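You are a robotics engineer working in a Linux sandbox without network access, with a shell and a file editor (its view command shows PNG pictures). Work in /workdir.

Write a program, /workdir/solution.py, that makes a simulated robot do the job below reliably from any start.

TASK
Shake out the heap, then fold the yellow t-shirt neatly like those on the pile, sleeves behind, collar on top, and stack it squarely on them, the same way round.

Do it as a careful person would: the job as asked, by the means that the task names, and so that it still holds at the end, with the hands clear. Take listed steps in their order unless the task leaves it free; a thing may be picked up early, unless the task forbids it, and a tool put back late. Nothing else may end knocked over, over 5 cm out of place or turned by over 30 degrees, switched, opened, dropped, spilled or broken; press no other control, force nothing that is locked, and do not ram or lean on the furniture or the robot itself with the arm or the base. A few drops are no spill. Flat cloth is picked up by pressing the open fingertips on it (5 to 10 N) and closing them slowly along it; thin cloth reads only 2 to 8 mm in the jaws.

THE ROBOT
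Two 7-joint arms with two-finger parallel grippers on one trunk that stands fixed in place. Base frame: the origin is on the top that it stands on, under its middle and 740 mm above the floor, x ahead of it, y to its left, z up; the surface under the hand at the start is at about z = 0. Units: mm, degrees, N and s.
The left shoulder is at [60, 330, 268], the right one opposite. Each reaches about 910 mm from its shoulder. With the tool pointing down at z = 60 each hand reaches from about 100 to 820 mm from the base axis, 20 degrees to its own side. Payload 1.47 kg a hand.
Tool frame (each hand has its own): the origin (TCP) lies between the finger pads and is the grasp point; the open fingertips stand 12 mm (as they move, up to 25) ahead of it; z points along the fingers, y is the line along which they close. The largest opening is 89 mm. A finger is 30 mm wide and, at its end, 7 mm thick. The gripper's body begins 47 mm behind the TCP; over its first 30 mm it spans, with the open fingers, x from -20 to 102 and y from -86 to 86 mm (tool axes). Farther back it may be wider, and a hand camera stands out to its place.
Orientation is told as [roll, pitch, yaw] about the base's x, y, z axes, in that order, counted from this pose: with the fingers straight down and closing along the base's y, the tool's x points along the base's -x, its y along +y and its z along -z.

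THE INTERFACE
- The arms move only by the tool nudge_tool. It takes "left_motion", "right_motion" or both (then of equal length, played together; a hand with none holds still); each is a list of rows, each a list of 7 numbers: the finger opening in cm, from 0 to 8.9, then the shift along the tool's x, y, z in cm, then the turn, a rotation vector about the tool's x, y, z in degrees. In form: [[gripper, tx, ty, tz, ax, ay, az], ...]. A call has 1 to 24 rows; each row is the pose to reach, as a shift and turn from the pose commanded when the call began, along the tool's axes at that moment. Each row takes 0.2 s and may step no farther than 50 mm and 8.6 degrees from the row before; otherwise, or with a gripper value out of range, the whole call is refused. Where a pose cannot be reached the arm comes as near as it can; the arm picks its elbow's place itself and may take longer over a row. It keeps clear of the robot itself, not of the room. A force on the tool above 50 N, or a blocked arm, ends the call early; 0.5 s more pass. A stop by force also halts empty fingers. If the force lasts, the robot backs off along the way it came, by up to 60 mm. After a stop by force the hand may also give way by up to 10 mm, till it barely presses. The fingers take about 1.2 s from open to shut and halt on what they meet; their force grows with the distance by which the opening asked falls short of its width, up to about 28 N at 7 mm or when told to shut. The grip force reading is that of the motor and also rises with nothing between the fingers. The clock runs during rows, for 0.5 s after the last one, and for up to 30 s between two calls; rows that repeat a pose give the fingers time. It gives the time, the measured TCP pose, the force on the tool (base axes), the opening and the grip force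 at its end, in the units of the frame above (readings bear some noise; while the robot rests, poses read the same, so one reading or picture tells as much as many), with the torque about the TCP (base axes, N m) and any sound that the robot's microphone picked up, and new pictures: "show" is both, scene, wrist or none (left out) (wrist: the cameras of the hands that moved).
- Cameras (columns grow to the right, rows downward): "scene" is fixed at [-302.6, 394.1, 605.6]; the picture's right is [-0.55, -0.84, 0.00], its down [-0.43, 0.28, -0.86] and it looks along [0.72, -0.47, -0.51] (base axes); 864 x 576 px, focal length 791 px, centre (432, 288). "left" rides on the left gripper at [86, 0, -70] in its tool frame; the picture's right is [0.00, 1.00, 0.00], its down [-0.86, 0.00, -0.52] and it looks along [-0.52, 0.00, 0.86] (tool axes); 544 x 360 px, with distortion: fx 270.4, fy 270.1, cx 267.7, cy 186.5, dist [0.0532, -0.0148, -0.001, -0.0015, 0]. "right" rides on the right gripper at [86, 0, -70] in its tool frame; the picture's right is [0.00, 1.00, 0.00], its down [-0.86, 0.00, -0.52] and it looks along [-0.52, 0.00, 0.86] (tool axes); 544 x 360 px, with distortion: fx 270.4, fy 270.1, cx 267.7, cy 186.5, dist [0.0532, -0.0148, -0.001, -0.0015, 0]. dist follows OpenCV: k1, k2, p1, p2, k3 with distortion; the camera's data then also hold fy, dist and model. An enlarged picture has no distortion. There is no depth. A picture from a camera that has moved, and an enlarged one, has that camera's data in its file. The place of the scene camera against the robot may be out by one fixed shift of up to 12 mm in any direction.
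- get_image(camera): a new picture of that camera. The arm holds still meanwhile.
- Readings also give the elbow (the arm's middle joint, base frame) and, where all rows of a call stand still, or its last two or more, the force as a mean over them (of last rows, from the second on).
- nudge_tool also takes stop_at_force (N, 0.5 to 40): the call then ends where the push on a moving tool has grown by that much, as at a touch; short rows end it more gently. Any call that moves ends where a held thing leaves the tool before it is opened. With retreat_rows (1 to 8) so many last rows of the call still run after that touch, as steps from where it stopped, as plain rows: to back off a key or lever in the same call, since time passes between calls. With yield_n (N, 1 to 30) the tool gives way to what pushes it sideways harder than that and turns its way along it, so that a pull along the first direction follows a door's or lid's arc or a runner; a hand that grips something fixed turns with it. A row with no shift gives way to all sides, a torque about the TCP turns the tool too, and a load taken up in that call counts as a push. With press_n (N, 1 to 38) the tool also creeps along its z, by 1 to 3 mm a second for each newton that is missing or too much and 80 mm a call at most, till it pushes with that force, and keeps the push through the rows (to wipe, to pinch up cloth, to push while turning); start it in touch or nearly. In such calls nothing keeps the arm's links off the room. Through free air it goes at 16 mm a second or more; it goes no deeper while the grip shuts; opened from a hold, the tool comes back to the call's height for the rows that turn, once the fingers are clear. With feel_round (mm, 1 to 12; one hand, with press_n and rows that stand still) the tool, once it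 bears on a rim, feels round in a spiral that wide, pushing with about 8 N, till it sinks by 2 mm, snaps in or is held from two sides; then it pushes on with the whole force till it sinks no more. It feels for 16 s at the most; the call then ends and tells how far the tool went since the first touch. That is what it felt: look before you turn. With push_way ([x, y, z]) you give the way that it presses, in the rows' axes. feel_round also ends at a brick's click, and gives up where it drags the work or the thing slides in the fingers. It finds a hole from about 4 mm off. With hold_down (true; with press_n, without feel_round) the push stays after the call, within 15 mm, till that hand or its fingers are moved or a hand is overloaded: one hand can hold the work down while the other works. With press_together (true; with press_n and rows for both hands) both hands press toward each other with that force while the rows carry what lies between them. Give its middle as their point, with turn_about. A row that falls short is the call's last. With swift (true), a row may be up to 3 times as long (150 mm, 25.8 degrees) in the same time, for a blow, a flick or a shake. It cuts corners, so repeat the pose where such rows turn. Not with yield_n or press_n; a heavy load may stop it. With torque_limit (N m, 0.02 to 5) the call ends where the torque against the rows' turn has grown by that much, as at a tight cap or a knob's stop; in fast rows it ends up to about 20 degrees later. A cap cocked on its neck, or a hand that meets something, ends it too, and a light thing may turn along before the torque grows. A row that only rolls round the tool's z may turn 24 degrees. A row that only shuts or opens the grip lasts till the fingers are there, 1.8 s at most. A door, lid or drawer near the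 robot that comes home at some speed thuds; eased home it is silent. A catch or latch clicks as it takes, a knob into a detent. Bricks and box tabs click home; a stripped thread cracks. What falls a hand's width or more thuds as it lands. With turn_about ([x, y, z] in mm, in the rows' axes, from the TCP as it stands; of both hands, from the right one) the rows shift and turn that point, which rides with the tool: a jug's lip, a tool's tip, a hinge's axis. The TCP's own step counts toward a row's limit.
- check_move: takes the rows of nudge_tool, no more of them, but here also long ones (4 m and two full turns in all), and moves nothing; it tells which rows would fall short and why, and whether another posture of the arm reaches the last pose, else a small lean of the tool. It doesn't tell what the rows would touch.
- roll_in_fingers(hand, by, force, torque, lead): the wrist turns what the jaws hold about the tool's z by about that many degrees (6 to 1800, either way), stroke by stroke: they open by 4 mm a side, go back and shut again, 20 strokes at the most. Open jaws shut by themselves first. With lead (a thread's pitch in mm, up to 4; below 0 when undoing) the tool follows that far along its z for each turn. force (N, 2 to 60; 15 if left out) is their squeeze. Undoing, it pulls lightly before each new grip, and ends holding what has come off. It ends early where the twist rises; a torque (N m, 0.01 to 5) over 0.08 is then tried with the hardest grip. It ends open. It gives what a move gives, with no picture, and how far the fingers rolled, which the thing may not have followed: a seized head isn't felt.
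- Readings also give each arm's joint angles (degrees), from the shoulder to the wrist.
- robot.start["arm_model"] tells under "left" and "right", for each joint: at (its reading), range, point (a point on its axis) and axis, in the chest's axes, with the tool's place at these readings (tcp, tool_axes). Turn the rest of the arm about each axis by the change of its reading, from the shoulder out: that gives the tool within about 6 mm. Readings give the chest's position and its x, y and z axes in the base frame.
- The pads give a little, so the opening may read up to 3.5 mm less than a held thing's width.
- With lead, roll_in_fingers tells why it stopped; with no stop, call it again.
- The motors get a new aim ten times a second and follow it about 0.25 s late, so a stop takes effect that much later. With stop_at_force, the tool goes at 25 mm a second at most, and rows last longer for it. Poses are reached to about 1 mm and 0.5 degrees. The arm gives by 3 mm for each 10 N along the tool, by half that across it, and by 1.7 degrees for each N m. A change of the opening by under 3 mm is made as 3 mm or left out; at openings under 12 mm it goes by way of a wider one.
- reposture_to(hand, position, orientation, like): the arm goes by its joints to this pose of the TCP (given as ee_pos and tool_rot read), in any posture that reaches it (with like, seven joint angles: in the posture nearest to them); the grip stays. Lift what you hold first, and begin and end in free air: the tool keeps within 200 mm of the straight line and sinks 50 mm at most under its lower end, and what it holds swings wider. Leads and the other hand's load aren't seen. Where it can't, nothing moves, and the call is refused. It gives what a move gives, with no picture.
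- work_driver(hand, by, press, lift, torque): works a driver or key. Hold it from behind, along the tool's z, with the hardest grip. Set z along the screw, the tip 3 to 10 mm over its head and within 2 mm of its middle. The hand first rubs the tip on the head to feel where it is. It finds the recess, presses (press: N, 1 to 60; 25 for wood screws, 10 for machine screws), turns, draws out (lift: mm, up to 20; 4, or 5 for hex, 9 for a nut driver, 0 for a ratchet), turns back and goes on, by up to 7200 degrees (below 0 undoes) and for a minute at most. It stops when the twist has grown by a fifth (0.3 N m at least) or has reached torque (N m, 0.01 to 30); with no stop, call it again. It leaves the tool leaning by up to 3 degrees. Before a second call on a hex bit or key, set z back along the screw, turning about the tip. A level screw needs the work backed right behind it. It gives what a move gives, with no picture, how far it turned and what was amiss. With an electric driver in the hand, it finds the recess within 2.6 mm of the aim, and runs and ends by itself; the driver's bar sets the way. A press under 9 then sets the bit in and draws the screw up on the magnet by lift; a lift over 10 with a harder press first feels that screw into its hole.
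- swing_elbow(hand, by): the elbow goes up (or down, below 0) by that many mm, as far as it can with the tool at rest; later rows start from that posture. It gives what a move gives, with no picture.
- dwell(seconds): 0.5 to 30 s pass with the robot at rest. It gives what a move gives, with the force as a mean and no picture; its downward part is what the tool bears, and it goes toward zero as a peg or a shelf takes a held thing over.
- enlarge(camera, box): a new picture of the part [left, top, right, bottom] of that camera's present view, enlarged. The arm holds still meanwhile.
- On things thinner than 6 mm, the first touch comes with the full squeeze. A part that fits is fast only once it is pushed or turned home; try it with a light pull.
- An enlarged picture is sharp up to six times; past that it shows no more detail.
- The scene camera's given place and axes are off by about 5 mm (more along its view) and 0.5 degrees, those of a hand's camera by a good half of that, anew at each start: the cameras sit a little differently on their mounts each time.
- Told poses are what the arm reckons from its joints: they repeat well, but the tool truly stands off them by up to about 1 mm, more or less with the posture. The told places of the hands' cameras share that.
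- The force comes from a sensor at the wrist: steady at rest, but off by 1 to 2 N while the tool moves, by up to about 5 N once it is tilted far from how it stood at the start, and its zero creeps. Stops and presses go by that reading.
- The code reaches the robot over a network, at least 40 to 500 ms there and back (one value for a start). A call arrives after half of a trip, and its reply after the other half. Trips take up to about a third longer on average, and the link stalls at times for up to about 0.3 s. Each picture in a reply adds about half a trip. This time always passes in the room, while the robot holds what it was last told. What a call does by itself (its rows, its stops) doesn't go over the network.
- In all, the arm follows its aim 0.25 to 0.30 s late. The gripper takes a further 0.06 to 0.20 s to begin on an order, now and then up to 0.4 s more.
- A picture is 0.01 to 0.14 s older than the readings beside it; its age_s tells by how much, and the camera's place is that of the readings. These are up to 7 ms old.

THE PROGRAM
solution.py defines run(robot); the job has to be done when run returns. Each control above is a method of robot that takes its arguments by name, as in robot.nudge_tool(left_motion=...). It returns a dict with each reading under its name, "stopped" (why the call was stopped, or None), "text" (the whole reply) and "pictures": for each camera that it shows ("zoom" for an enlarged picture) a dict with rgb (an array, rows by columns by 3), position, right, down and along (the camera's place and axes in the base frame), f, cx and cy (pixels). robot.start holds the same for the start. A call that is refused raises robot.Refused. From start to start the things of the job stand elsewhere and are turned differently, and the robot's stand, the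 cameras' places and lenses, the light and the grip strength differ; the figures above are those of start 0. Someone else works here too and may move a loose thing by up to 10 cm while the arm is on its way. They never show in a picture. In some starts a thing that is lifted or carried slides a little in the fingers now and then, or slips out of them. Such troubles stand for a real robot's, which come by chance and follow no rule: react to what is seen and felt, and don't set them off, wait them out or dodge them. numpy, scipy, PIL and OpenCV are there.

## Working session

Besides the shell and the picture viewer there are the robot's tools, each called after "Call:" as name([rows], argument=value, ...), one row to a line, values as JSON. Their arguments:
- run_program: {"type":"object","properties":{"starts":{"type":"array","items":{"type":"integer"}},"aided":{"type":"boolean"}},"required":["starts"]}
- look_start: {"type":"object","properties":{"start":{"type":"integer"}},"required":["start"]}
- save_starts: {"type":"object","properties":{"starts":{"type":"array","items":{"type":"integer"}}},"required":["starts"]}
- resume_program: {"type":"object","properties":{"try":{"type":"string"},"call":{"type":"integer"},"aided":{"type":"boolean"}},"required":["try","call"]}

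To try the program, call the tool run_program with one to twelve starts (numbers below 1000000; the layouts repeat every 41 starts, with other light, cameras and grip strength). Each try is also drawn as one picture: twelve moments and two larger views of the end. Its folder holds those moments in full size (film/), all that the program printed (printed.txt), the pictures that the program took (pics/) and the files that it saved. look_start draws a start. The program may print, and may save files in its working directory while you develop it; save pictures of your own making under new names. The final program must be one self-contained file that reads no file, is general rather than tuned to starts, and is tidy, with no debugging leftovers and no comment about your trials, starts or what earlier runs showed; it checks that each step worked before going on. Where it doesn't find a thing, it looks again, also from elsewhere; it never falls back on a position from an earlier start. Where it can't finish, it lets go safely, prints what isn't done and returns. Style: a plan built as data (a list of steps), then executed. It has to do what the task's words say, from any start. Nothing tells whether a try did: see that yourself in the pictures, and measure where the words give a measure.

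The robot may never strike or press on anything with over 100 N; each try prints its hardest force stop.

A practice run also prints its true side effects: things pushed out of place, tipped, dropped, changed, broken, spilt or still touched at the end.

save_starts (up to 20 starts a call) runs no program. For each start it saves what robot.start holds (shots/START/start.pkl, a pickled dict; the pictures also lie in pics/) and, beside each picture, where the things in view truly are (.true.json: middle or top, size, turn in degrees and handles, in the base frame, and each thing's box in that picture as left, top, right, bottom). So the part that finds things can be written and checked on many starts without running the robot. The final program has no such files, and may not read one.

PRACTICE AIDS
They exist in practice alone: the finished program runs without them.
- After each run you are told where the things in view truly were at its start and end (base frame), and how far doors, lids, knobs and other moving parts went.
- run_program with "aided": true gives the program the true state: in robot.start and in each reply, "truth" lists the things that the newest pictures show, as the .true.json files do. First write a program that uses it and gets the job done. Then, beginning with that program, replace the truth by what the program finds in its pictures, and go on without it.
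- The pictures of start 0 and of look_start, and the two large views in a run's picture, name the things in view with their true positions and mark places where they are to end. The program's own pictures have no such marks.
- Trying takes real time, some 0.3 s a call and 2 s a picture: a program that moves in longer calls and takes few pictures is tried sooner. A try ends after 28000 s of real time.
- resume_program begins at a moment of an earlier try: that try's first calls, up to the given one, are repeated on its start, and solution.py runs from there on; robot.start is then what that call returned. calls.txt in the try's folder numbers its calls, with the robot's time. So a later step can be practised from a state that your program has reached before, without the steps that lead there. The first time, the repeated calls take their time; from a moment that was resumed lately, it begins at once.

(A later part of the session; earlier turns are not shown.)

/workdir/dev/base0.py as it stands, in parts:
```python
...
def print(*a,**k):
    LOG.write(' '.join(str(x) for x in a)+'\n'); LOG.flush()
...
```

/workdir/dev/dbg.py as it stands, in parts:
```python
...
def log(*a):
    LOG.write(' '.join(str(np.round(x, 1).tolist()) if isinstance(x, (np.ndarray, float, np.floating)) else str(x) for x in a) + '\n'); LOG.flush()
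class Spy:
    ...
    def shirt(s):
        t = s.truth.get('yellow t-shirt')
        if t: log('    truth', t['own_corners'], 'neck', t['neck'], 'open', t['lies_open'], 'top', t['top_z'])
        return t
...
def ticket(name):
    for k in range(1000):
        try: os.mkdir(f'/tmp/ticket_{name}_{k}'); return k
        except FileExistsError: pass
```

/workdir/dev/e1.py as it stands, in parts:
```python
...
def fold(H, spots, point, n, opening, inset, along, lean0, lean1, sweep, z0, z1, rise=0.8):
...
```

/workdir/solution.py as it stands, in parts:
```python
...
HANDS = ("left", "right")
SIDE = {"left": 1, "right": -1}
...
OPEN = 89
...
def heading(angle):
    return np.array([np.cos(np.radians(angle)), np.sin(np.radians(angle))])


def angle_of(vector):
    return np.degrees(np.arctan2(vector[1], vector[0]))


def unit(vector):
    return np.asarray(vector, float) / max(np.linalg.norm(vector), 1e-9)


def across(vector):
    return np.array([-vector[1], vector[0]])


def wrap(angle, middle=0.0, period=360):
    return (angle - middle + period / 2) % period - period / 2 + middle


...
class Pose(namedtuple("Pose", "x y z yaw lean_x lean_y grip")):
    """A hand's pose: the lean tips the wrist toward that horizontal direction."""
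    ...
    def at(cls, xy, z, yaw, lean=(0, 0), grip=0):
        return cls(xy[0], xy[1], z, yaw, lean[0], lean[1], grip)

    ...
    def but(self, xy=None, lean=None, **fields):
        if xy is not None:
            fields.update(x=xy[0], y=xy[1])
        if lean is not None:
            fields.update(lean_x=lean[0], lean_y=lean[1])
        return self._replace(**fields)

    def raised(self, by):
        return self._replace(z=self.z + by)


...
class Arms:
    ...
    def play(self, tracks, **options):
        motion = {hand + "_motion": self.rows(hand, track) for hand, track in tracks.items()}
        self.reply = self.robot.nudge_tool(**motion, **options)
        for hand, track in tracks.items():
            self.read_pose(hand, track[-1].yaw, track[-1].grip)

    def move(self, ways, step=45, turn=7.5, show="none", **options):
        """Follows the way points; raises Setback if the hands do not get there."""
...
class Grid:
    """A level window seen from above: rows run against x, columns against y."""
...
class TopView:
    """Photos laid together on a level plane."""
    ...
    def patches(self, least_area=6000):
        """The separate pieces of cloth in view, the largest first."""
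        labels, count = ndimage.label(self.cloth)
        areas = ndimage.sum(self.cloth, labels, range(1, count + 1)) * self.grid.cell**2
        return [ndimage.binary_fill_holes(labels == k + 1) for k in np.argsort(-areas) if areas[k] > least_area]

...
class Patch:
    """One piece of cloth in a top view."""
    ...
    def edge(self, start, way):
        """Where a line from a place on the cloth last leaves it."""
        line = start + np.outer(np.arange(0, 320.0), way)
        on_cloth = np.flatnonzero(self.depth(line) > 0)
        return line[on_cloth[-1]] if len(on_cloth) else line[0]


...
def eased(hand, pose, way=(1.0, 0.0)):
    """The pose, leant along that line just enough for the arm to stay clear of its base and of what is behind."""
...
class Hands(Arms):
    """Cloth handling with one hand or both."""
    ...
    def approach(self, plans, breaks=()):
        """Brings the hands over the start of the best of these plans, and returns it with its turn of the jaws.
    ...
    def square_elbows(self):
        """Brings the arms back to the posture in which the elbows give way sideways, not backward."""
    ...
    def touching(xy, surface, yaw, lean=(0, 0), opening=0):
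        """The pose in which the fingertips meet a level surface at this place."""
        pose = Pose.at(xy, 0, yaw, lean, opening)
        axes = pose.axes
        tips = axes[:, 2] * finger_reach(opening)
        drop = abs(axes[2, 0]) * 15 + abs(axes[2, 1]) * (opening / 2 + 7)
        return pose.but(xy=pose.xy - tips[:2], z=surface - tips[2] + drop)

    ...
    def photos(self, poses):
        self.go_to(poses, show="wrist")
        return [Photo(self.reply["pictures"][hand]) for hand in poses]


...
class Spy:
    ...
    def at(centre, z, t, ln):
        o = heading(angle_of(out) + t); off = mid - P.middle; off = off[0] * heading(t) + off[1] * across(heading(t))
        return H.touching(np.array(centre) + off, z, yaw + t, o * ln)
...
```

```bash
cd /workdir; cat dev/dbg.py; echo -----; cat dev/fake.py; echo -----; cat dev/e2.py; echo ----; cat dev/looks.py dev/pv.py dev/off.py dev/sheet.py; nproc; free -g
```

```text
import os, time, json
START = int(os.getcwd().split('start')[-1].split('_')[0]) if 'start' in os.getcwd() else 0
LOG = open('log.txt', 'a'); T0 = time.time()
def log(*a):
    LOG.write(' '.join(str(np.round(x, 1).tolist()) if isinstance(x, (np.ndarray, float, np.floating)) else str(x) for x in a) + '\n'); LOG.flush()
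class Spy:
    def __init__(s, r):
        import pickle
        if 'arm_model' not in r.start: r.start['arm_model'] = pickle.load(open(f'/workdir/shots/{START}/start.pkl', 'rb'))['arm_model']
        s.r = r; s.start = r.start; s.Refused = r.Refused; s.n = 0; s.truth = {t['name']: t for t in r.start.get('truth') or []}
    def __getattr__(s, name):
        def call(**k):
            s.n += 1
            try: d = getattr(s.r, name)(**k)
            except s.r.Refused as e:
                log(f'#{s.n} {name} REFUSED', e); raise
            for t in d.get('truth') or []: s.truth[t['name']] = t
            if name == 'check_move' and 'every' in d['text']: pass
            elif name == 'check_move': log(f'#{s.n} check', d['text'][:260].replace('\n', ';'))
            elif 'left_ee_pos' in d:
                hs = [h for h in HANDS if h + '_motion' in k or k.get('hand') == h]
                log(f"#{s.n} [{time.time()-T0:.0f}s t={d['time']}] {name[:5]}", {a: b for a, b in k.items() if 'motion' not in a and b != 'none'} or '', 'STOP ' + d['stopped'] if d['stopped'] else '',
                    *[f"| {h[0]} {np.round(d[h+'_ee_pos']).astype(int).tolist()} {np.round(d[h+'_tool_rot']).astype(int).tolist()} F{d[h+'_force']} w{d[h+'_width']} e{d[h+'_elbow'][0]:.0f} j{d[h+'_joint angles'][0]:.0f},{d[h+'_joint angles'][3]:.0f},{d[h+'_joint angles'][6]:.0f}" for h in hs])
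                if 'short' in d['text']: log('    SHORT', d['text'].split('time:')[0][:300])
                if 'sound' in d['text'] or 'heard' in d['text']: log('    SOUND', [l for l in d['text'].split('\n') if 'sound' in l or 'heard' in l])
            return d
        return call
    def shirt(s):
        t = s.truth.get('yellow t-shirt')
        if t: log('    truth', t['own_corners'], 'neck', t['neck'], 'open', t['lies_open'], 'top', t['top_z'])
        return t
    def face_down(s):
        c = np.array(s.truth['yellow t-shirt']['own_corners'])[:, :2]
        return (c[:, 0] * np.roll(c[:, 1], -1) - c[:, 1] * np.roll(c[:, 0], -1)).sum() < 0
_room = Arms.room
def room(s, *ways):
    r = _room(s, *ways); s.tried = getattr(s, 'tried', []) + [(r, ways)]; s.rooms = getattr(s, 'rooms', []) + [round(r)]; return r
Arms.room = room
_roomiest = Hands.roomiest
def roomiest(s, *a):
    s.rooms = []; s.tried = []; t = time.process_time(); r = _roomiest(s, *a)
    if len(s.rooms) > 1 or r is None or s.rooms[0] < 25: log('    rooms', s.rooms, f'{time.process_time()-t:.1f}s')
    if s.rooms and max(s.rooms) < 12: log('    why', why(s, *max(s.tried, key=lambda p: p[0])[1]))
    return r
Hands.roomiest = roomiest
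def why(H, *stages):
    poses = dict(H.pose); Q = {h: H.joints(h) for h in HANDS}; out = []
    for sn, ways in enumerate(stages):
        tracks = H.divide(ways, 45, 14, poses); n = len(next(iter(tracks.values()))); B = {}
        for h in HANDS:
            q = Q[h]; bs = []; worst = (999,); T = tracks.get(h, [poses[h]] * n); qs = []
            if sn and h in ways: q = H.arm[h].elbow_raised(q)
            for i, p in enumerate(T):
                q, b, sl = H.arm[h].follow(q, [p]); bs.append(b[0]); qs.append(np.round(q).astype(int).tolist())
                if sl < worst[0]: worst = (round(sl), i, qs[-1], np.round(p).astype(int).tolist())
            B[h] = np.array(bs); Q[h] = q; poses[h] = T[-1]
            if worst[0] < 3: out.append((sn, h, 'joint', worst))
            r = Arm.RADII; fx = fixed_balls(); k = len(Arm.HAND_BALLS)
            for name, g in (('fixed', np.linalg.norm(B[h][:, :k, None] - fx[:, :3], axis=3) - r[:k, None] - fx[:, 3]), ('rear', B[h][..., 0] - r - WORKPLACE_X[0]), ('front', WORKPLACE_X[1] - B[h][..., 0] - r), ('table', B[h][:, :1, 2] - r[0])):
                if g.min() < 15:
                    i = np.unravel_index(g.argmin(), g.shape); out.append((sn, h, name, round(g.min()), [int(x) for x in i], np.round(T[i[0]]).astype(int).tolist(), qs[i[0]]))
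        g = np.linalg.norm(B['left'][:, :, None] - B['right'][:, None], axis=3) - r[:, None] - r
        if g.min() < 15:
            i = np.unravel_index(g.argmin(), g.shape); out.append((sn, 'arms', round(g.min()), [int(x) for x in i], [np.round(t[i[0]]).astype(int).tolist() for t in tracks.values()]))
    return out

def ticket(name):
    for k in range(1000):
        try: os.mkdir(f'/tmp/ticket_{name}_{k}'); return k
        except FileExistsError: pass
-----
# kinematic stand-in for the robot: catches Python errors and row-limit violations before a real try
import sys,os,pickle,glob,json
sys.path.insert(0,'/workdir/dev')
from top import load,pairs
import numpy as np
from scipy.spatial.transform import Rotation as Rot
R0=np.diag([-1.,1,-1])
from types import SimpleNamespace as NS
class Fake:
    class Refused(Exception): pass
    def __init__(s,start,looks):
        s.start=pickle.load(open(f'/workdir/shots/{start}/start.pkl','rb')); s.d=dict(s.start); s.looks=looks; s.k=0
        s.d['truth']=s.start['truth']=json.load(open(os.environ.get('TRUTH','/workdir/shots/3/pics/000_scene.true.json'))); s.d['time']=0
        if not isinstance(s.d['truth'],list): s.d['truth']=s.start['truth']=s.d['truth']['things']
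    def check_move(s,**k):
        for h in('left','right'): assert len(k.get(h+'_motion',[]))<=24
        return {'text':'every row is in reach'}
    def nudge_tool(s,show='none',**k):
        d=s.d=dict(s.d); d['stopped']=None; d['text']=''; lim=3 if k.get('swift') else 1
        hs=[h for h in('left','right') if h+'_motion' in k]
        assert len({len(k[h+'_motion']) for h in hs})==1
        for h in hs:
            r=np.array(k[h+'_motion']); assert 1<=len(r)<=24,len(r); assert r[:,0].min()>=0 and r[:,0].max()<=8.9
            assert np.linalg.norm(np.diff(np.vstack([[0,0,0],r[:,1:4]]),axis=0),axis=1).max()<=5*lim
            q=Rot.from_rotvec(np.vstack([[0,0,0],r[:,4:]]),degrees=True); assert np.degrees((q[:-1].inv()*q[1:]).magnitude()).max()<=8.6*lim
            e=r[len(r)//2] if 'stop_at_force' in k else r[-1]
            if 'stop_at_force' in k: d['stopped']='force'
            R=Rot.from_euler('xyz',d[h+'_tool_rot'],degrees=True).as_matrix()@R0
            p0=np.array(d[h+'_ee_pos']); d[h+'_ee_pos']=(np.array(d[h+'_ee_pos'])+R@e[1:4]*10).tolist()
            d[h+'_tool_rot']=Rot.from_matrix(R@Rot.from_rotvec(e[4:],degrees=True).as_matrix()@R0).as_euler('xyz',degrees=True).tolist(); d[h+'_width']=max(4,e[0]*10)
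            arm=s.G['Arm'](s.start['arm_model'][h],s.start['chest position']); tr=[]
            for e in r[:len(r)//2+1] if 'stop_at_force' in k else r: tr.append(NS(place=p0+R@e[1:4]*10,axes=R@Rot.from_rotvec(e[4:],degrees=True).as_matrix(),grip=0))
            q,b,_=arm.follow(np.array(d[h+'_joint angles']),tr); d[h+'_joint angles']=q.tolist(); d[h+'_elbow']=b[-1,-1].tolist()
        d['time']=round(d['time']+.2*len(r)+.7,1)
        if show!='none':
            P=s.looks[min(s.k,len(s.looks)-1)]; s.k+=len(hs)==2
            d['pictures']={('left' if 'left' in f else 'right'):load(f) for f in P}
        return d
    def reposture_to(s,hand,position,orientation,like):
        d=s.d=dict(s.d); arm=s.G['Arm'](s.start['arm_model'][hand],s.start['chest position'])
        q,b,_=arm.follow(np.array(like),[NS(place=np.array(position),axes=Rot.from_euler('xyz',orientation,degrees=True).as_matrix()@R0,grip=0)]*4)
        d[hand+'_joint angles']=q.tolist(); d[hand+'_elbow']=b[-1,-1].tolist(); return d
    def swing_elbow(s,hand,by):
        d=s.d=dict(s.d); arm=s.G['Arm'](s.start['arm_model'][hand],s.start['chest position'])
        q=arm.elbow_raised(np.array(d[hand+'_joint angles'])); d[hand+'_joint angles']=q.tolist(); d[hand+'_elbow']=arm.chain(q)[2][3].tolist(); return d
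    def enlarge(s,**k): return dict(s.d,pictures={'zoom':s.d['pictures']['left']})
    def get_image(s,**k): return s.d
    def dwell(s,**k): return s.d
if __name__=='__main__':
    st=int(sys.argv[1]); looks=[pairs('/workdir/runs/'+a.split(':')[0])[int(i)] for a in sys.argv[2:] for i in a.split(':')[1].split(',')]
    os.makedirs(f'/tmp/f_start{st}',exist_ok=True); os.chdir(f'/tmp/f_start{st}'); open('log.txt','w')
    G={'__name__':'sol'}; exec(compile(open('/workdir/solution.py').read(),'/workdir/solution.py','exec'),G); Fake.G=G; G['run'](Fake(st,looks))
-----

BENCH = Grid((20, 620), (-390, 390), 1.5)
def look(H):
    ph = H.photos({h: Pose.at((330, 110 * SIDE[h]), 440, 0, (26, 0), OPEN) for h in HANDS})
    v = TopView(ph, BENCH, 15); H.robot.shirt(); log('LOOK')
    return Patch(v, v.patches()[0])
def trial(H, P, h, out, style, lean, opening, depth, top, drag, carry_lean=None, end_lean=None, shift=0):
    o = OTHER[h]
    H.go_to({o: Pose.at((440, 420 * SIDE[o]), 400, 30 * SIDE[o], (0, 0), OPEN)})
    out = np.array(out, float); e = P.edge(P.middle, out); length = (e - P.edge(P.middle, -out)) @ out
    log('edge', e, 'length', length)
    yaw = angle_of(out) - (0 if style == 'pleat' else 90)
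    mid = e - out * (depth + (opening / 2 * np.cos(np.radians(lean)) if style != 'pleat' else 0))
    first = H.touching(mid, 0 if style != 'pleat' else 10, yaw, out * lean, opening)
    cl = lean if carry_lean is None else carry_lean; el = lean if end_lean is None else end_lean
    hang_len = length - 15
    z0 = min(top, hang_len + 15)
    over = e - out * (hang_len - np.sqrt(max(hang_len**2 - top**2, 0))) * 0.75
    way = [first, H.touching(e - out * 20, 45, yaw, out * lean), H.touching(e - out * 20 + (over - e) * 0.4, top * 0.65, yaw, out * (lean + cl) / 2), H.touching(over, top, yaw, out * cl)]
    end = e + out * (shift - 15); begin = end - out * (np.sqrt(max(hang_len**2 - 0, 0)) * min(1, z0 / hang_len) + drag) if top > hang_len else over
    down = [H.touching(begin, z0 + (15 if top > hang_len else 0), yaw, out * cl)]
    for t in np.linspace(0, 1, 7)[1:]:
        down.append(H.touching(begin + (end - begin) * t, 8 + (z0 - 8) * (1 - t) * (1 + 0.3 * t), yaw, out * (cl + (el - cl) * t)))
    way = H.approach([{h: way + down}])[h]
    if style == 'scoop':
        pre = way[0].but(xy=way[0].xy + out * (depth + 12))
        H.move({h: [pre.raised(60), pre.raised(25), pre.raised(6)]})
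        H.play(H.divide({h: [pre.raised(-8)]}, 4, 5), stop_at_force=3)
        z = H.pose[h].z + 1.5
        H.move({h: [H.pose[h].but(z=z), way[0].but(z=z)]}, step=10, show='scene')
        H.move({h: [H.pose[h].but(grip=0)]})
    else:
        H.move({h: [way[0].raised(30), way[0].raised(5)]})
        H.play({h: [H.pose[h]] * 4 + [H.pose[h].but(grip=0)]}, press_n=7)
    H.move({h: way[1:4]}, step=25, show='scene'); H.robot.get_image(camera=h); H.robot.shirt()
    H.move({h: way[4:8]}, step=25, show='scene')
    H.move({h: way[8:]}, step=25, show='scene')
    if style == 'pleat':
        H.play({h: [H.pose[h]] * 4}, press_n=5)
        H.play({h: [H.pose[h].but(grip=opening)]}, press_n=5)
    else: H.move({h: [H.pose[h].but(grip=30)]})
    p = H.pose[h]; k = np.sin(np.radians(el))
    H.move({h: [p.but(xy=p.xy + out * 35 * k).raised(10), eased(h, p.but(xy=p.xy + out * 50 * k).raised(100))]}, step=20)
    P = look(H); H.robot.get_image(camera='scene')
    return P
LOW = dict(out=(1, 0), style='scoop', lean=50, opening=50, depth=25, top=90, drag=0, shift=100)
VARIANTS = [[dict(out=(1, 0), style='scoop', lean=50, opening=50, depth=25, top=230, drag=40, shift=60, carry_lean=78, end_lean=50)],
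            [dict(out=(1, 0), style='scoop', lean=50, opening=56, depth=45, top=230, drag=40, shift=60, carry_lean=78, end_lean=50)],
            [LOW, dict(out=(0, 1), style='scoop', lean=50, opening=56, depth=30, top=220, drag=40, shift=-60, carry_lean=78, end_lean=50)],
            ]
def run(robot):
    global WORKPLACE_X
    WORKPLACE_X = (-180, 900)
    k = int(os.environ['V']) if 'V' in os.environ else ticket('c')
    log('cwd', os.getcwd(), 'ticket', k, VARIANTS[k])
    R = Spy(robot); H = Hands(R)
    try:
        P = look(H)
        for v in VARIANTS[k]: P = trial(H, P, 'right' if v['out'][1] > 0 else 'left', **v)
    except Setback as e:
        log('SETBACK', e); print('setback', e)
----
# looks.py cols res slice runs... : two-hand look mosaics
import sys; sys.path.insert(0,'/workdir/dev')
from top import *
cols=int(sys.argv[1]); res=float(sys.argv[2]); sel=eval('slice(%s)'%sys.argv[3]); ims=[]
W=[int(x) for x in __import__('os').environ.get('WIN','60,560,-260,260').split(',')]
for r in sys.argv[4:]:
    P=[p for p in pairs(r) if len(p)==2 and load(p[0])['position'][2]>450][sel]
    row=[top(p,*W,res=res) for p in P]
    if row and __import__('os').environ.get('PAD','1')=='1': row+=[row[0]*0]*(-len(row)%cols)
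    ims+=row
tile(ims,cols,'/workdir/pics/a.jpg')
# pv.py z res files...: top views around the pile
import sys; sys.path.insert(0,'/workdir/dev')
from top import *
z=float(sys.argv[1]); res=float(sys.argv[2]); ims=[]
for f in sys.argv[3:]:
    fs=f.split(','); s=load(fs[0])['position'][1]>0
    ims.append(top(fs,*((130,560,320,740) if s else (-100,330,-740,-320)),res=res,z=z))
tile(ims,min(4,len(ims)),'/workdir/pics/a.jpg')
import sys,glob,json,os
sys.path.insert(0,'/workdir/dev')
from top import load,pairs,tile
import numpy as np,cv2
def lib(*parts):
    G={'__name__':'lib'}
    for f in sorted(glob.glob('/workdir/src/[a-y]_*.py')):
        if not parts or os.path.basename(f)[0] in parts: exec(compile(open(f).read(),f,'exec'),G)
    return G
def rgb(view):
    pts=view.grid.points(view.z)
    ims=np.array([p.pick(np.asarray(p.picture['rgb']),pts) for p in view.photos])
    k=view.trust.argmax(0)
    return np.take_along_axis(ims,k[None,:,:,None],0)[0].copy()
def px(grid,p): 
    i=(grid.corner-np.asarray(p)[:2])/grid.cell
    return int(round(i[1])),int(round(i[0]))
def outline(im,mask,col=(255,0,0)):
    cs,_=cv2.findContours(mask.astype('u1'),cv2.RETR_LIST,cv2.CHAIN_APPROX_NONE); cv2.drawContours(im,cs,-1,col,1)
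def poly(im,grid,P,col=(0,255,255),closed=True):
    cv2.polylines(im,[np.array([px(grid,p) for p in P])],closed,col,1)
def label(im,t,y=12): cv2.putText(im,t,(3,y),0,.42,(0,255,255))
import sys,glob
from PIL import Image, ImageDraw
out=sys.argv[1]; cols=int(sys.argv[2]); w=int(sys.argv[3]); fs=sys.argv[4:]
h=w*2//3
im=Image.new('RGB',(cols*w,((len(fs)+cols-1)//cols)*h))
for i,f in enumerate(fs):
    a=Image.open(f).convert('RGB'); k=min(w/a.width,h/a.height); a=a.resize((int(a.width*k),int(a.height*k)),Image.LANCZOS)
    im.paste(a,((i%cols)*w,(i//cols)*h)); ImageDraw.Draw(im).text(((i%cols)*w+4,(i//cols)*h+4),'/'.join(f.split('/')[-3:]),fill='cyan')
im.save(out,quality=90)
2
               total        used        free      shared  buff/cache   available
Mem:               3           0           3           0           0           3
Swap:              0           0           0
```

```bash
cd /workdir; python - <<'E'
import re
s=open('dev/fake.py').read()
s=s.replace("d[hand+'_joint angles']=q.tolist(); d[hand+'_elbow']=b[-1,-1].tolist(); return d","d[hand+'_joint angles']=q.tolist(); d[hand+'_elbow']=b[-1,-1].tolist(); d[hand+'_ee_pos']=list(position); d[hand+'_tool_rot']=list(orientation); return d")
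open('dev/fake.py','w').write(s)
E
cat > dev/e4.py <<'E'

BENCH = Grid((20, 620), (-390, 390), 1.5)
def look(H):
    ph = H.photos({h: Pose.at((330, 110 * SIDE[h]), 440, 0, (26, 0), OPEN) for h in HANDS})
    v = TopView(ph, BENCH, 15); H.robot.shirt(); log('LOOK'); H.square_elbows()
    return Patch(v, v.patches()[0])
def two(H, P, out, goal, out2, lean, opening, depth, half, lean2=0, dragby=20, stretch=3, z_end=10, press=6, swap=False):
    """goal: where the middle of the fold edge ends"""
    out, out2, goal = unit(out), unit(out2), np.array(goal, float); plan = {}
    ln = (P.edge(P.middle, out) - P.edge(P.middle, -out)) @ out
    turn = wrap(angle_of(out2) - angle_of(out)); top = ln + 35
    s0 = np.sign(across(heading(angle_of(out) + turn / 2))[1])
    mid_e = P.edge(P.middle, out)
    for h in HANDS:
        s = s0 * SIDE[h]
        e = P.edge(P.middle + across(out) * s * half, out); yaw = angle_of(out) - 90
        mid = e - out * (depth + opening / 2 * np.cos(np.radians(lean)))
        def T(xy, z, t=0, l=lean):
            o = heading(angle_of(out) + turn * t); v = across(o) * s
            p = H.touching(xy + v * (half + stretch), z, yaw + turn * t, o * l + v * 5)
            return H.touching(xy + v * (half + stretch), z, yaw + turn * t, eased(h, p).lean)
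        way = [H.touching(mid, 0, yaw, out * lean + across(out) * s * 5, opening), T(mid_e - out * 20, 45), T(mid_e - out * 45, top * 0.7, 0, lean * 0.6), T(mid_e - out * 50, top, 0, lean * 0.3)]
        end = goal - out2 * 12; begin = end - out2 * (ln - 15 + dragby)
        hub = np.array([max(260, (begin[0] + mid_e[0] - out[0] * 50) / 2), (begin[1] + mid_e[1] - out[1] * 50) / 2])
        way += [T(hub, top, 0.5, 0), T(begin, top, 1, 0), T(begin, ln + 5, 1, 0)]
        way += [T(begin + (end - begin) * t, z_end + (ln - z_end) * (1 - t) * (1 + 0.3 * t), 1, lean2 * t) for t in np.linspace(0, 1, 7)[1:]]
        p = way[-1].but(grip=34)
        plan[h] = way + [p.but(xy=p.xy + out2 * (30 if lean2 else 12)).raised(10 if lean2 else 20), eased(h, p.but(xy=p.xy + out2 * (35 if lean2 else 15)).raised(100))]
    W = H.approach([plan])
    if lean > 35:
        pre = {h: w[0].but(xy=w[0].xy + out * (depth + 12)) for h, w in W.items()}
        H.move({h: [p.raised(60), p.raised(25), p.raised(2)] for h, p in pre.items()})
        H.move({h: [w[0].raised(2)] for h, w in W.items()}, step=10)
        H.move({h: [H.pose[h].but(grip=0)] for h in HANDS})
    else:
        H.move({h: [w[0].raised(40), w[0].raised(6)] for h, w in W.items()})
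        H.play({h: [H.pose[h]] * 4 + [H.pose[h].but(grip=0)] for h in HANDS}, press_n=press)
    H.move({h: w[1:4] for h, w in W.items()}, step=25, show='scene'); H.robot.shirt()
    H.move({h: w[4:7] for h, w in W.items()}, step=25, show='scene')
    H.move({h: w[7:-2] for h, w in W.items()}, step=25, show='scene')
    H.move({h: [H.pose[h].but(grip=34)] for h in HANDS})
    H.move({h: w[-2:] for h, w in W.items()}, step=20)
    return look(H)
def t0(H, P):
    P = two(H, P, (1, 0), (440, 0), (1, 0), 0, 56, -8, 66)
    P = two(H, P, (1, 0), (330, 110), (0, 1), 0, 56, -8, 66)
def t1(H, P):
    P = two(H, P, (1, 0), (440, 0), (1, 0), 45, 50, 22, 66)
    P = two(H, P, (1, 0), (330, 110), (0, 1), 25, 56, 8, 66)
VARIANTS = [t0, t1]
def run(robot):
    global WORKPLACE_X
    WORKPLACE_X = (-180, 900)
    k = int(os.environ['V']) if 'V' in os.environ else ticket('f')
    log('ticket', k)
    R = Spy(robot); H = Hands(R)
    try: VARIANTS[k](H, look(H))
    except Setback as e:
        log('SETBACK', e); print('setback', e)
E
cat src/[a-d]_*.py dev/dbg.py dev/e4.py > solution.py
for v in 0 1; do V=$v python dev/fake.py 4 011_start4:6 015_start4:2 ; grep -v '^#' /tmp/f_start4/log.txt | cut -c1-400; done; ls /tmp | grep ticket_f
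```

```text
setback out of reach
ticket 0
    truth [[223.0, 121.0, 1.0], [232.0, 49.0, 1.0], [129.0, -7.0, 1.0], [304.0, 97.0, 1.0]] neck [205.0, -42.0, 5.0] open 0.2 top 111.0
LOOK
    rooms [-31, 25] 0.1s
    truth [[223.0, 121.0, 1.0], [232.0, 49.0, 1.0], [129.0, -7.0, 1.0], [304.0, 97.0, 1.0]] neck [205.0, -42.0, 5.0] open 0.2 top 111.0
    rooms [-28, 32] 0.0s
    truth [[223.0, 121.0, 1.0], [232.0, 49.0, 1.0], [129.0, -7.0, 1.0], [304.0, 97.0, 1.0]] neck [205.0, -42.0, 5.0] open 0.2 top 111.0
LOOK
    rooms [] 0.0s
SETBACK out of reach
setback out of reach
ticket 1
    truth [[223.0, 121.0, 1.0], [232.0, 49.0, 1.0], [129.0, -7.0, 1.0], [304.0, 97.0, 1.0]] neck [205.0, -42.0, 5.0] open 0.2 top 111.0
LOOK
    rooms [-31, 31] 0.1s
    truth [[223.0, 121.0, 1.0], [232.0, 49.0, 1.0], [129.0, -7.0, 1.0], [304.0, 97.0, 1.0]] neck [205.0, -42.0, 5.0] open 0.2 top 111.0
    rooms [-28, 32] 0.0s
    truth [[223.0, 121.0, 1.0], [232.0, 49.0, 1.0], [129.0, -7.0, 1.0], [304.0, 97.0, 1.0]] neck [205.0, -42.0, 5.0] open 0.2 top 111.0
LOOK
    rooms [] 0.0s
SETBACK out of reach
```

```bash
cd /workdir; sed -i 's/(330, 110), (0, 1)/(440, 40), heading(18)/' dev/e4.py
cat src/[a-d]_*.py dev/dbg.py dev/e4.py > solution.py
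for v in 0 1; do V=$v python dev/fake.py 4 011_start4:6 015_start4:2 ; grep -v '^#' /tmp/f_start4/log.txt | grep -v truth | cut -c1-400; done
```

```text
ticket 0
LOOK
    rooms [-31, 25] 0.1s
    rooms [-28, 32] 0.0s
LOOK
    rooms [-31, 32] 0.1s
    rooms [-29, 31] 0.1s
LOOK
ticket 1
LOOK
    rooms [-31, 31] 0.1s
    rooms [-28, 32] 0.1s
LOOK
    rooms [-31, 32] 0.1s
    rooms [-29, 31] 0.0s
LOOK
```

Call:
resume_program(try="011_start4", call=63, aided=true)

```text
start 4: the program ran to its end; ended at 153 s after 3 calls; force stops 0; side effects: none; picture: runs/026_start4/film.png
truly, at the start (base frame, mm): yellow t-shirt middle [223.0, 8.0, 32.0], its own corners (two of the hem, then the upper outer ends) [[227.0, -71.0, 1.0], [218.0, 1.0, 1.0], [321.0, 57.0, 1.0], [146.0, -47.0, 1.0]], the middle of its top edge [245.0, 92.0, 5.0], 20% lying open
truly, at the end (base frame, mm): yellow t-shirt middle [198.0, -7.0, 15.0], its own corners (two of the hem, then the upper outer ends) [[104.0, -29.0, 19.0], [104.0, 21.0, 21.0], [205.0, 33.0, 24.0], [201.0, -63.0, 19.0]], the middle of its top edge [95.0, -3.0, 18.0], 26% lying open
setback out of reach
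```

Call:
resume_program(try="011_start4", call=63, aided=true)

```text
start 4: the program ran to its end; ended at 227 s after 31 calls; force stops 0; side effects: none; picture: runs/027_start4/film.png
truly, at the start (base frame, mm): yellow t-shirt middle [223.0, 8.0, 32.0], its own corners (two of the hem, then the upper outer ends) [[227.0, -71.0, 1.0], [218.0, 1.0, 1.0], [321.0, 57.0, 1.0], [146.0, -47.0, 1.0]], the middle of its top edge [245.0, 92.0, 5.0], 20% lying open
truly, at the end (base frame, mm): yellow t-shirt middle [372.0, 18.0, 14.0], its own corners (two of the hem, then the upper outer ends) [[279.0, -52.0, 21.0], [262.0, 13.0, 14.0], [366.0, 57.0, 17.0], [388.0, -46.0, 22.0]], the middle of its top edge [281.0, -10.0, 17.0], 27% lying open
```

```bash
cd /workdir; cut -c1-500 runs/026_start4/log.txt; echo; cut -c1-260 runs/027_start4/log.txt; ls runs/027_start4/pics; WIN=60,540,-180,180 PAD=0 python dev/looks.py 3 0.8 0,9 runs/027_start4
```

```text
ticket 0
#2 [6s t=151.1] nudge {'show': 'wrist', 'swift': True}  | l [329, 110, 439] [0, 26, 0] F[-0.8, 0.1, -0.4] w89.0 e97 j61,85,-145 | r [330, -110, 440] [0, 26, 0] F[0.5, 0.3, 0.0] w88.3 e97 j53,84,-145
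    truth [[104.0, -29.0, 19.0], [104.0, 21.0, 21.0], [205.0, 33.0, 24.0], [201.0, -63.0, 19.0]] neck [95.0, -3.0, 18.0] open 0.3 top 40.0
LOOK
#3 [7s t=152.9] repos {'hand': 'right', 'position': [329.6, -109.7, 439.7], 'orientation': [-0.3, 25.9, -0.1], 'like': [70.0, -4.0, -39.8, 84.1, 12.0, 120.5, -145.1]}  | r [330, -110, 440] [0, 26, 0] F[0.5, 0.2, 0.0] w88.3 e97 j53,84,-145
    rooms [-31, -3, -41, -51] 0.2s
    why [(0, 'left', 'rear', 8, [35, 13], [226, 71, 257, 270, 0, 5, 0], [28, -40, 22, 145, 18, 71, 130]), (0, 'right', 'rear', -3, [35, 13], [226, -71, 257, -270, 0, -5, 0], [24, -42, 25, 145, 21, 72, 127])]
SETBACK out of reach

ticket 1
#2 [5s t=151.1] nudge {'show': 'wrist', 'swift': True}  | l [329, 110, 439] [0, 26, 0] F[-0.8, 0.1, -0.4] w89.0 e97 j61,85,-145 | r [330, -110, 440] [0, 26, 0] F[0.5, 0.3, 0.0] w88.3 e97 j53,84,-145
    truth [[104.0, -29.0, 19.0], [104.0, 21.0, 21.0], [205.0, 33.0, 24.0], [201.0, -63.0, 19.0]] neck [95.0, -3.0, 18.0] open 0.3 top 40.0
LOOK
#3 [7s t=152.9] repos {'hand': 'right', 'position': [329.6, -109.7, 439.7], 'orientation': [-0.3, 25.9, -0.1], 'like': [70.0, -4.0, -39.8, 84.1, 12.0, 120.5, -145.1]}  | r [330, -110, 440] [0, 26, 0] F[0.5, 0.3, -0.1] w88.3 e97 j53,84,-145
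    rooms [-32, 2, 33] 0.2s
#5 [11s t=156.9] nudge {'swift': True}  | l [302, 120, 200] [20, -9, 120] F[-0.2, -0.7, -0.2] w49.6 e49 j38,135,-31 | r [302, -127, 199] [-20, -9, -120] F[0.5, 0.4, 0.0] w49.6 e45 j33,135,-32
#6 [14s t=160.2] nudge {'swift': True}  | l [266, 63, 124] [-45, -4, -88] F[-0.7, -0.3, -0.4] w49.6 e149 j36,126,110 | r [270, -73, 125] [45, -5, 88] F[0.8, 0.8, -0.3] w49.6 e149 j30,127,109
#7 [15s t=161.6] nudge   | l [302, 62, 42] [-45, -5, -88] F[-0.4, -0.1, -0.7] w49.6 e203 j38,120,103 | r [303, -74, 42] [45, -4, 88] F[1.3, 1.0, -0.1] w49.6 e208 j31,122,104
#8 [22s t=163.3] nudge   | l [267, 63, 41] [-45, -4, -88] F[-0.4, -0.2, -0.3] w49.6 e185 j39,127,103 | r [269, -73, 42] [45, -4, 88] F[1.0, 0.8, -0.1] w49.6 e190 j33,128,104
#9 [39s t=165.3] nudge   | l [267, 63, 41] [-45, -4, -88] F[-0.2, -0.3, -0.5] w7.0 e185 j39,127,103 | r [269, -73, 41] [45, -4, 88] F[0.9, 1.3, -0.1] w7.0 e190 j33,128,104
#10 [68s t=168.2] nudge {'show': 'scene'}  | l [249, 65, 259] [-13, -5, -89] F[-0.4, -2.0, -1.0] w7.0 e3 j44,136,131 | r [251, -78, 259] [14, -5, 89] F[0.1, 2.7, -0.6] w6.7 e-13 j35,137,126
    truth [[227.0, -36.0, 51.0], [228.0, 23.0, 39.0], [234.0, 36.0, 159.0], [234.0, -68.0, 158.0]] neck [208.0, -11.0, 64.0] open 0.1 top 258.0
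#11 [88s t=170.4] nudge {'show': 'scene'}  | l [226, 71, 228] [0, -5, -90] F[-0.3, -1.8, -0.5] w7.0 e-42 j44,150,137 | r [227, -71, 227] [0, -5, 90] F[-0.3, 2.0, -0.5] w6.7 e-58 j38,150,134
#12 [123s t=174.0] nudge {'show': 'scene'}  | l [429, 71, 39] [0, -5, -90] F[-2.5, -1.6, 7.1] w7.7 e163 j34,135,116 | r [430, -70, 40] [0, -5, 90] F[-1.9, 1.7, 5.9] w7.0 e169 j25,135,120
#13 [163s t=176.8] nudge   | l [430, 71, 40] [0, -5, -90] F[-0.5, 0.1, 0.0] w34.6 e163 j34,135,116 | r [431, -70, 40] [0, -5, 90] F[-0.1, 0.0, -0.2] w33.9 e170 j25,135,119
#14 [174s t=178.9] nudge   | l [441, 72, 131] [0, -5, -90] F[-0.7, 0.2, -0.1] w34.6 e120 j34,130,119 | r [440, -73, 132] [-1, -4, 90] F[-0.2, -0.9, -0.2] w33.9 e120 j25,130,120
    rooms [-28, 34] 0.1s
#16 [178s t=182.9] nudge {'swift': True}  | l [369, 136, 215] [2, 2, 95] F[-0.5, -0.1, 0.1] w89.0 e31 j43,138,-52 | r [369, -136, 215] [-1, 2, -94] F[0.3, -0.3, 0.2] w89.0 e21 j33,139,-55
#17 [183s t=186.2] nudge {'show': 'wrist', 'swift': True}  | l [329, 109, 440] [0, 26, 0] F[-0.8, -0.1, -0.3] w89.0 e98 j64,84,-144 | r [330, -111, 439] [0, 26, 0] F[0.2, 0.5, -0.2] w88.3 e97 j53,84,-146
    truth [[258.0, -38.0, 14.0], [250.0, 38.0, 9.0], [359.0, 39.0, 19.0], [360.0, -65.0, 19.0]] neck [258.0, -4.0, 14.0] open 0.3 top 34.0
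LOOK
#18 [185s t=188.0] repos {'hand': 'right', 'position': [330.1, -110.8, 439.4], 'orientation': [0.1, 26.2, 0.4], 'like': [70.0, -4.0, -40.2, 84.2, 12.0, 120.6, -145.7]}  | r [330, -111, 439] [0, 26, 0] F[0.2, 0.5, -0.2] w88.3 e98 j53,84,-146
    rooms [-31, 32] 0.1s
#20 [192s t=194.1] nudge {'swift': True}  | l [427, 68, 119] [-25, -5, -89] F[-0.5, 0.2, -0.3] w56.0 e183 j37,110,108 | r [432, -68, 121] [25, -5, 89] F[0.7, 0.6, 0.1] w55.7 e190 j28,109,109
#21 [197s t=195.6] nudge   | l [429, 66, 42] [-25, -5, -89] F[0.2, -0.4, 0.9] w56.0 e211 j36,112,104 | r [433, -70, 42] [25, -5, 89] F[0.4, 0.5, 0.0] w55.7 e219 j30,111,105
#22 [267s t=202.2] nudge {'press_n': 6}  | l [425, 65, 37] [-25, -5, -89] F[-0.6, 0.4, 6.7] w7.7 e212 j36,113,104 | r [428, -68, 34] [25, -5, 89] F[0.3, 0.4, 5.5] w6.7 e220 j30,112,105
#23 [301s t=205.6] nudge {'show': 'scene'}  | l [405, 71, 251] [-8, -5, -90] F[-0.2, -2.0, -0.7] w6.7 e83 j41,119,120 | r [406, -72, 252] [7, -5, 89] F[0.1, 1.7, -0.4] w5.1 e81 j34,119,120
    truth [[373.0, -35.0, 48.0], [370.0, 30.0, 54.0], [391.0, 40.0, 166.0], [385.0, -64.0, 155.0]] neck [361.0, 1.0, 73.0] open 0.1 top 244.0
#24 [326s t=208.6] nudge {'show': 'scene'}  | l [219, 43, 222] [0, -5, -72] F[0.2, -1.3, -0.3] w6.7 e-26 j47,148,161 | r [263, -92, 222] [0, -5, 108] F[-0.4, 1.0, -0.6] w5.1 e-31 j41,148,114
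#25 [358s t=212.3] nudge {'show': 'scene'}  | l [407, 104, 39] [0, -5, -72] F[-2.8, -0.9, 9.7] w6.7 e141 j35,144,132 | r [453, -31, 39] [0, -5, 108] F[-1.9, 0.4, 5.4] w5.1 e186 j35,125,100
#26 [385s t=215.2] nudge   | l [407, 103, 41] [0, -5, -72] F[-0.2, -0.1, -0.1] w33.6 e140 j35,144,132 | r [454, -30, 41] [0, -5, 108] F[0.2, -0.2, -0.3] w33.9 e186 j35,124,101
#27 [393s t=217.3] nudge   | l [419, 109, 128] [0, -5, -72] F[-0.2, -0.1, 0.2] w33.6 e92 j34,139,135 | r [462, -28, 132] [0, -5, 108] F[0.1, -0.3, -0.7] w33.9 e151 j35,120,103
    rooms [-28, 32] 0.1s
#29 [396s t=221.1] nudge {'swift': True}  | l [364, 146, 211] [1, 2, 110] F[-0.4, -0.1, 0.0] w89.0 e30 j50,141,-34 | r [380, -115, 211] [-2, 1, -96] F[0.0, -0.4, 0.0] w89.0 e42 j33,135,-53
#30 [401s t=224.6] nudge {'show': 'wrist', 'swift': True}  | l [330, 109, 439] [0, 26, 0] F[-0.9, 0.4, 0.0] w89.0 e101 j79,84,-144 | r [330, -111, 440] [0, 26, 0] F[0.2, 0.6, 0.3] w89.0 e96 j51,84,-145
    truth [[279.0, -52.0, 21.0], [262.0, 13.0, 14.0], [366.0, 57.0, 17.0], [388.0, -46.0, 22.0]] neck [281.0, -10.0, 17.0] open 0.3 top 36.0
LOOK
#31 [402s t=226.4] repos {'hand': 'right', 'position': [330.1, -110.7, 440.3], 'orientation': [0.0, 25.7, 0.0], 'like': [70.0, -4.0, -40.0, 84.4, 12.0, 120.2, -145.3]}  | r [330, -110, 440] [0, 26, 0] F[0.4, 0.6, -0.2] w89.0 e99 j69,84,-144
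087_left.json
087_left.png
087_right.json
087_right.png
097_scene.json
097_scene.png
098_scene.json
098_scene.png
099_scene.json
099_scene.png
104_left.json
104_left.png
104_right.json
104_right.png
112_scene.json
112_scene.png
113_scene.json
113_scene.png
114_scene.json
114_scene.png
119_left.json
119_left.png
119_right.json
119_right.png
```

View /workdir/pics/a.jpg

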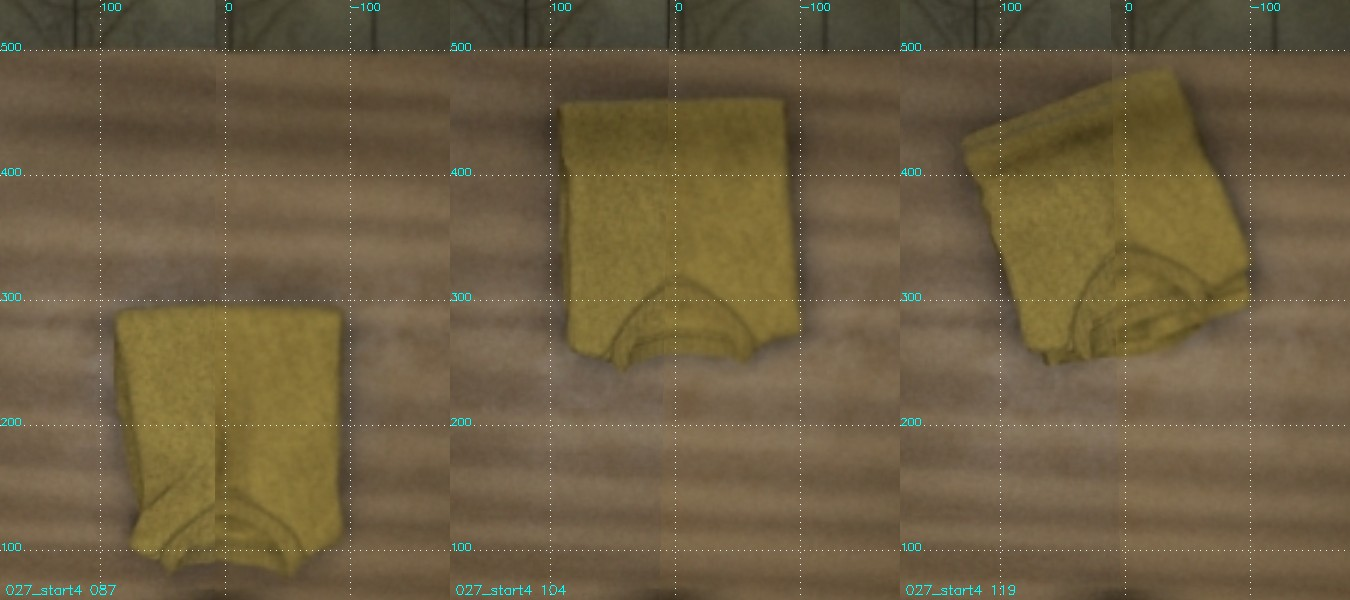

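```bash
cd /workdir
for s in 0 1 2 3 5 6 7 4 8 9 11 18; do ls runs/011_start$s/pics/*_left.png runs/011_start$s/pics/*_right.png | sort | head -3 | tail -1; done > /tmp/l.txt; cat /tmp/l.txt; ls runs/011_start0/pics | head -5; for s in 0 1 2 3 5 6 7 4 8 9 11 18; do ls runs/011_start$s/pics/*.png | head -1; done > /tmp/l.txt; python dev/sheet.py pics/a.jpg 3 540 $(cat /tmp/l.txt)
```

```text
runs/011_start0/pics/002_left.png
runs/011_start1/pics/002_left.png
runs/011_start2/pics/002_left.png
runs/011_start3/pics/002_left.png
runs/011_start5/pics/002_left.png
runs/011_start6/pics/002_left.png
runs/011_start7/pics/002_left.png
runs/011_start4/pics/002_right.png
runs/011_start8/pics/002_right.png
runs/011_start9/pics/002_right.png
runs/011_start11/pics/002_right.png
runs/011_start18/pics/002_right.png
000_left.json
000_left.png
000_right.json
000_right.png
000_scene.json
```

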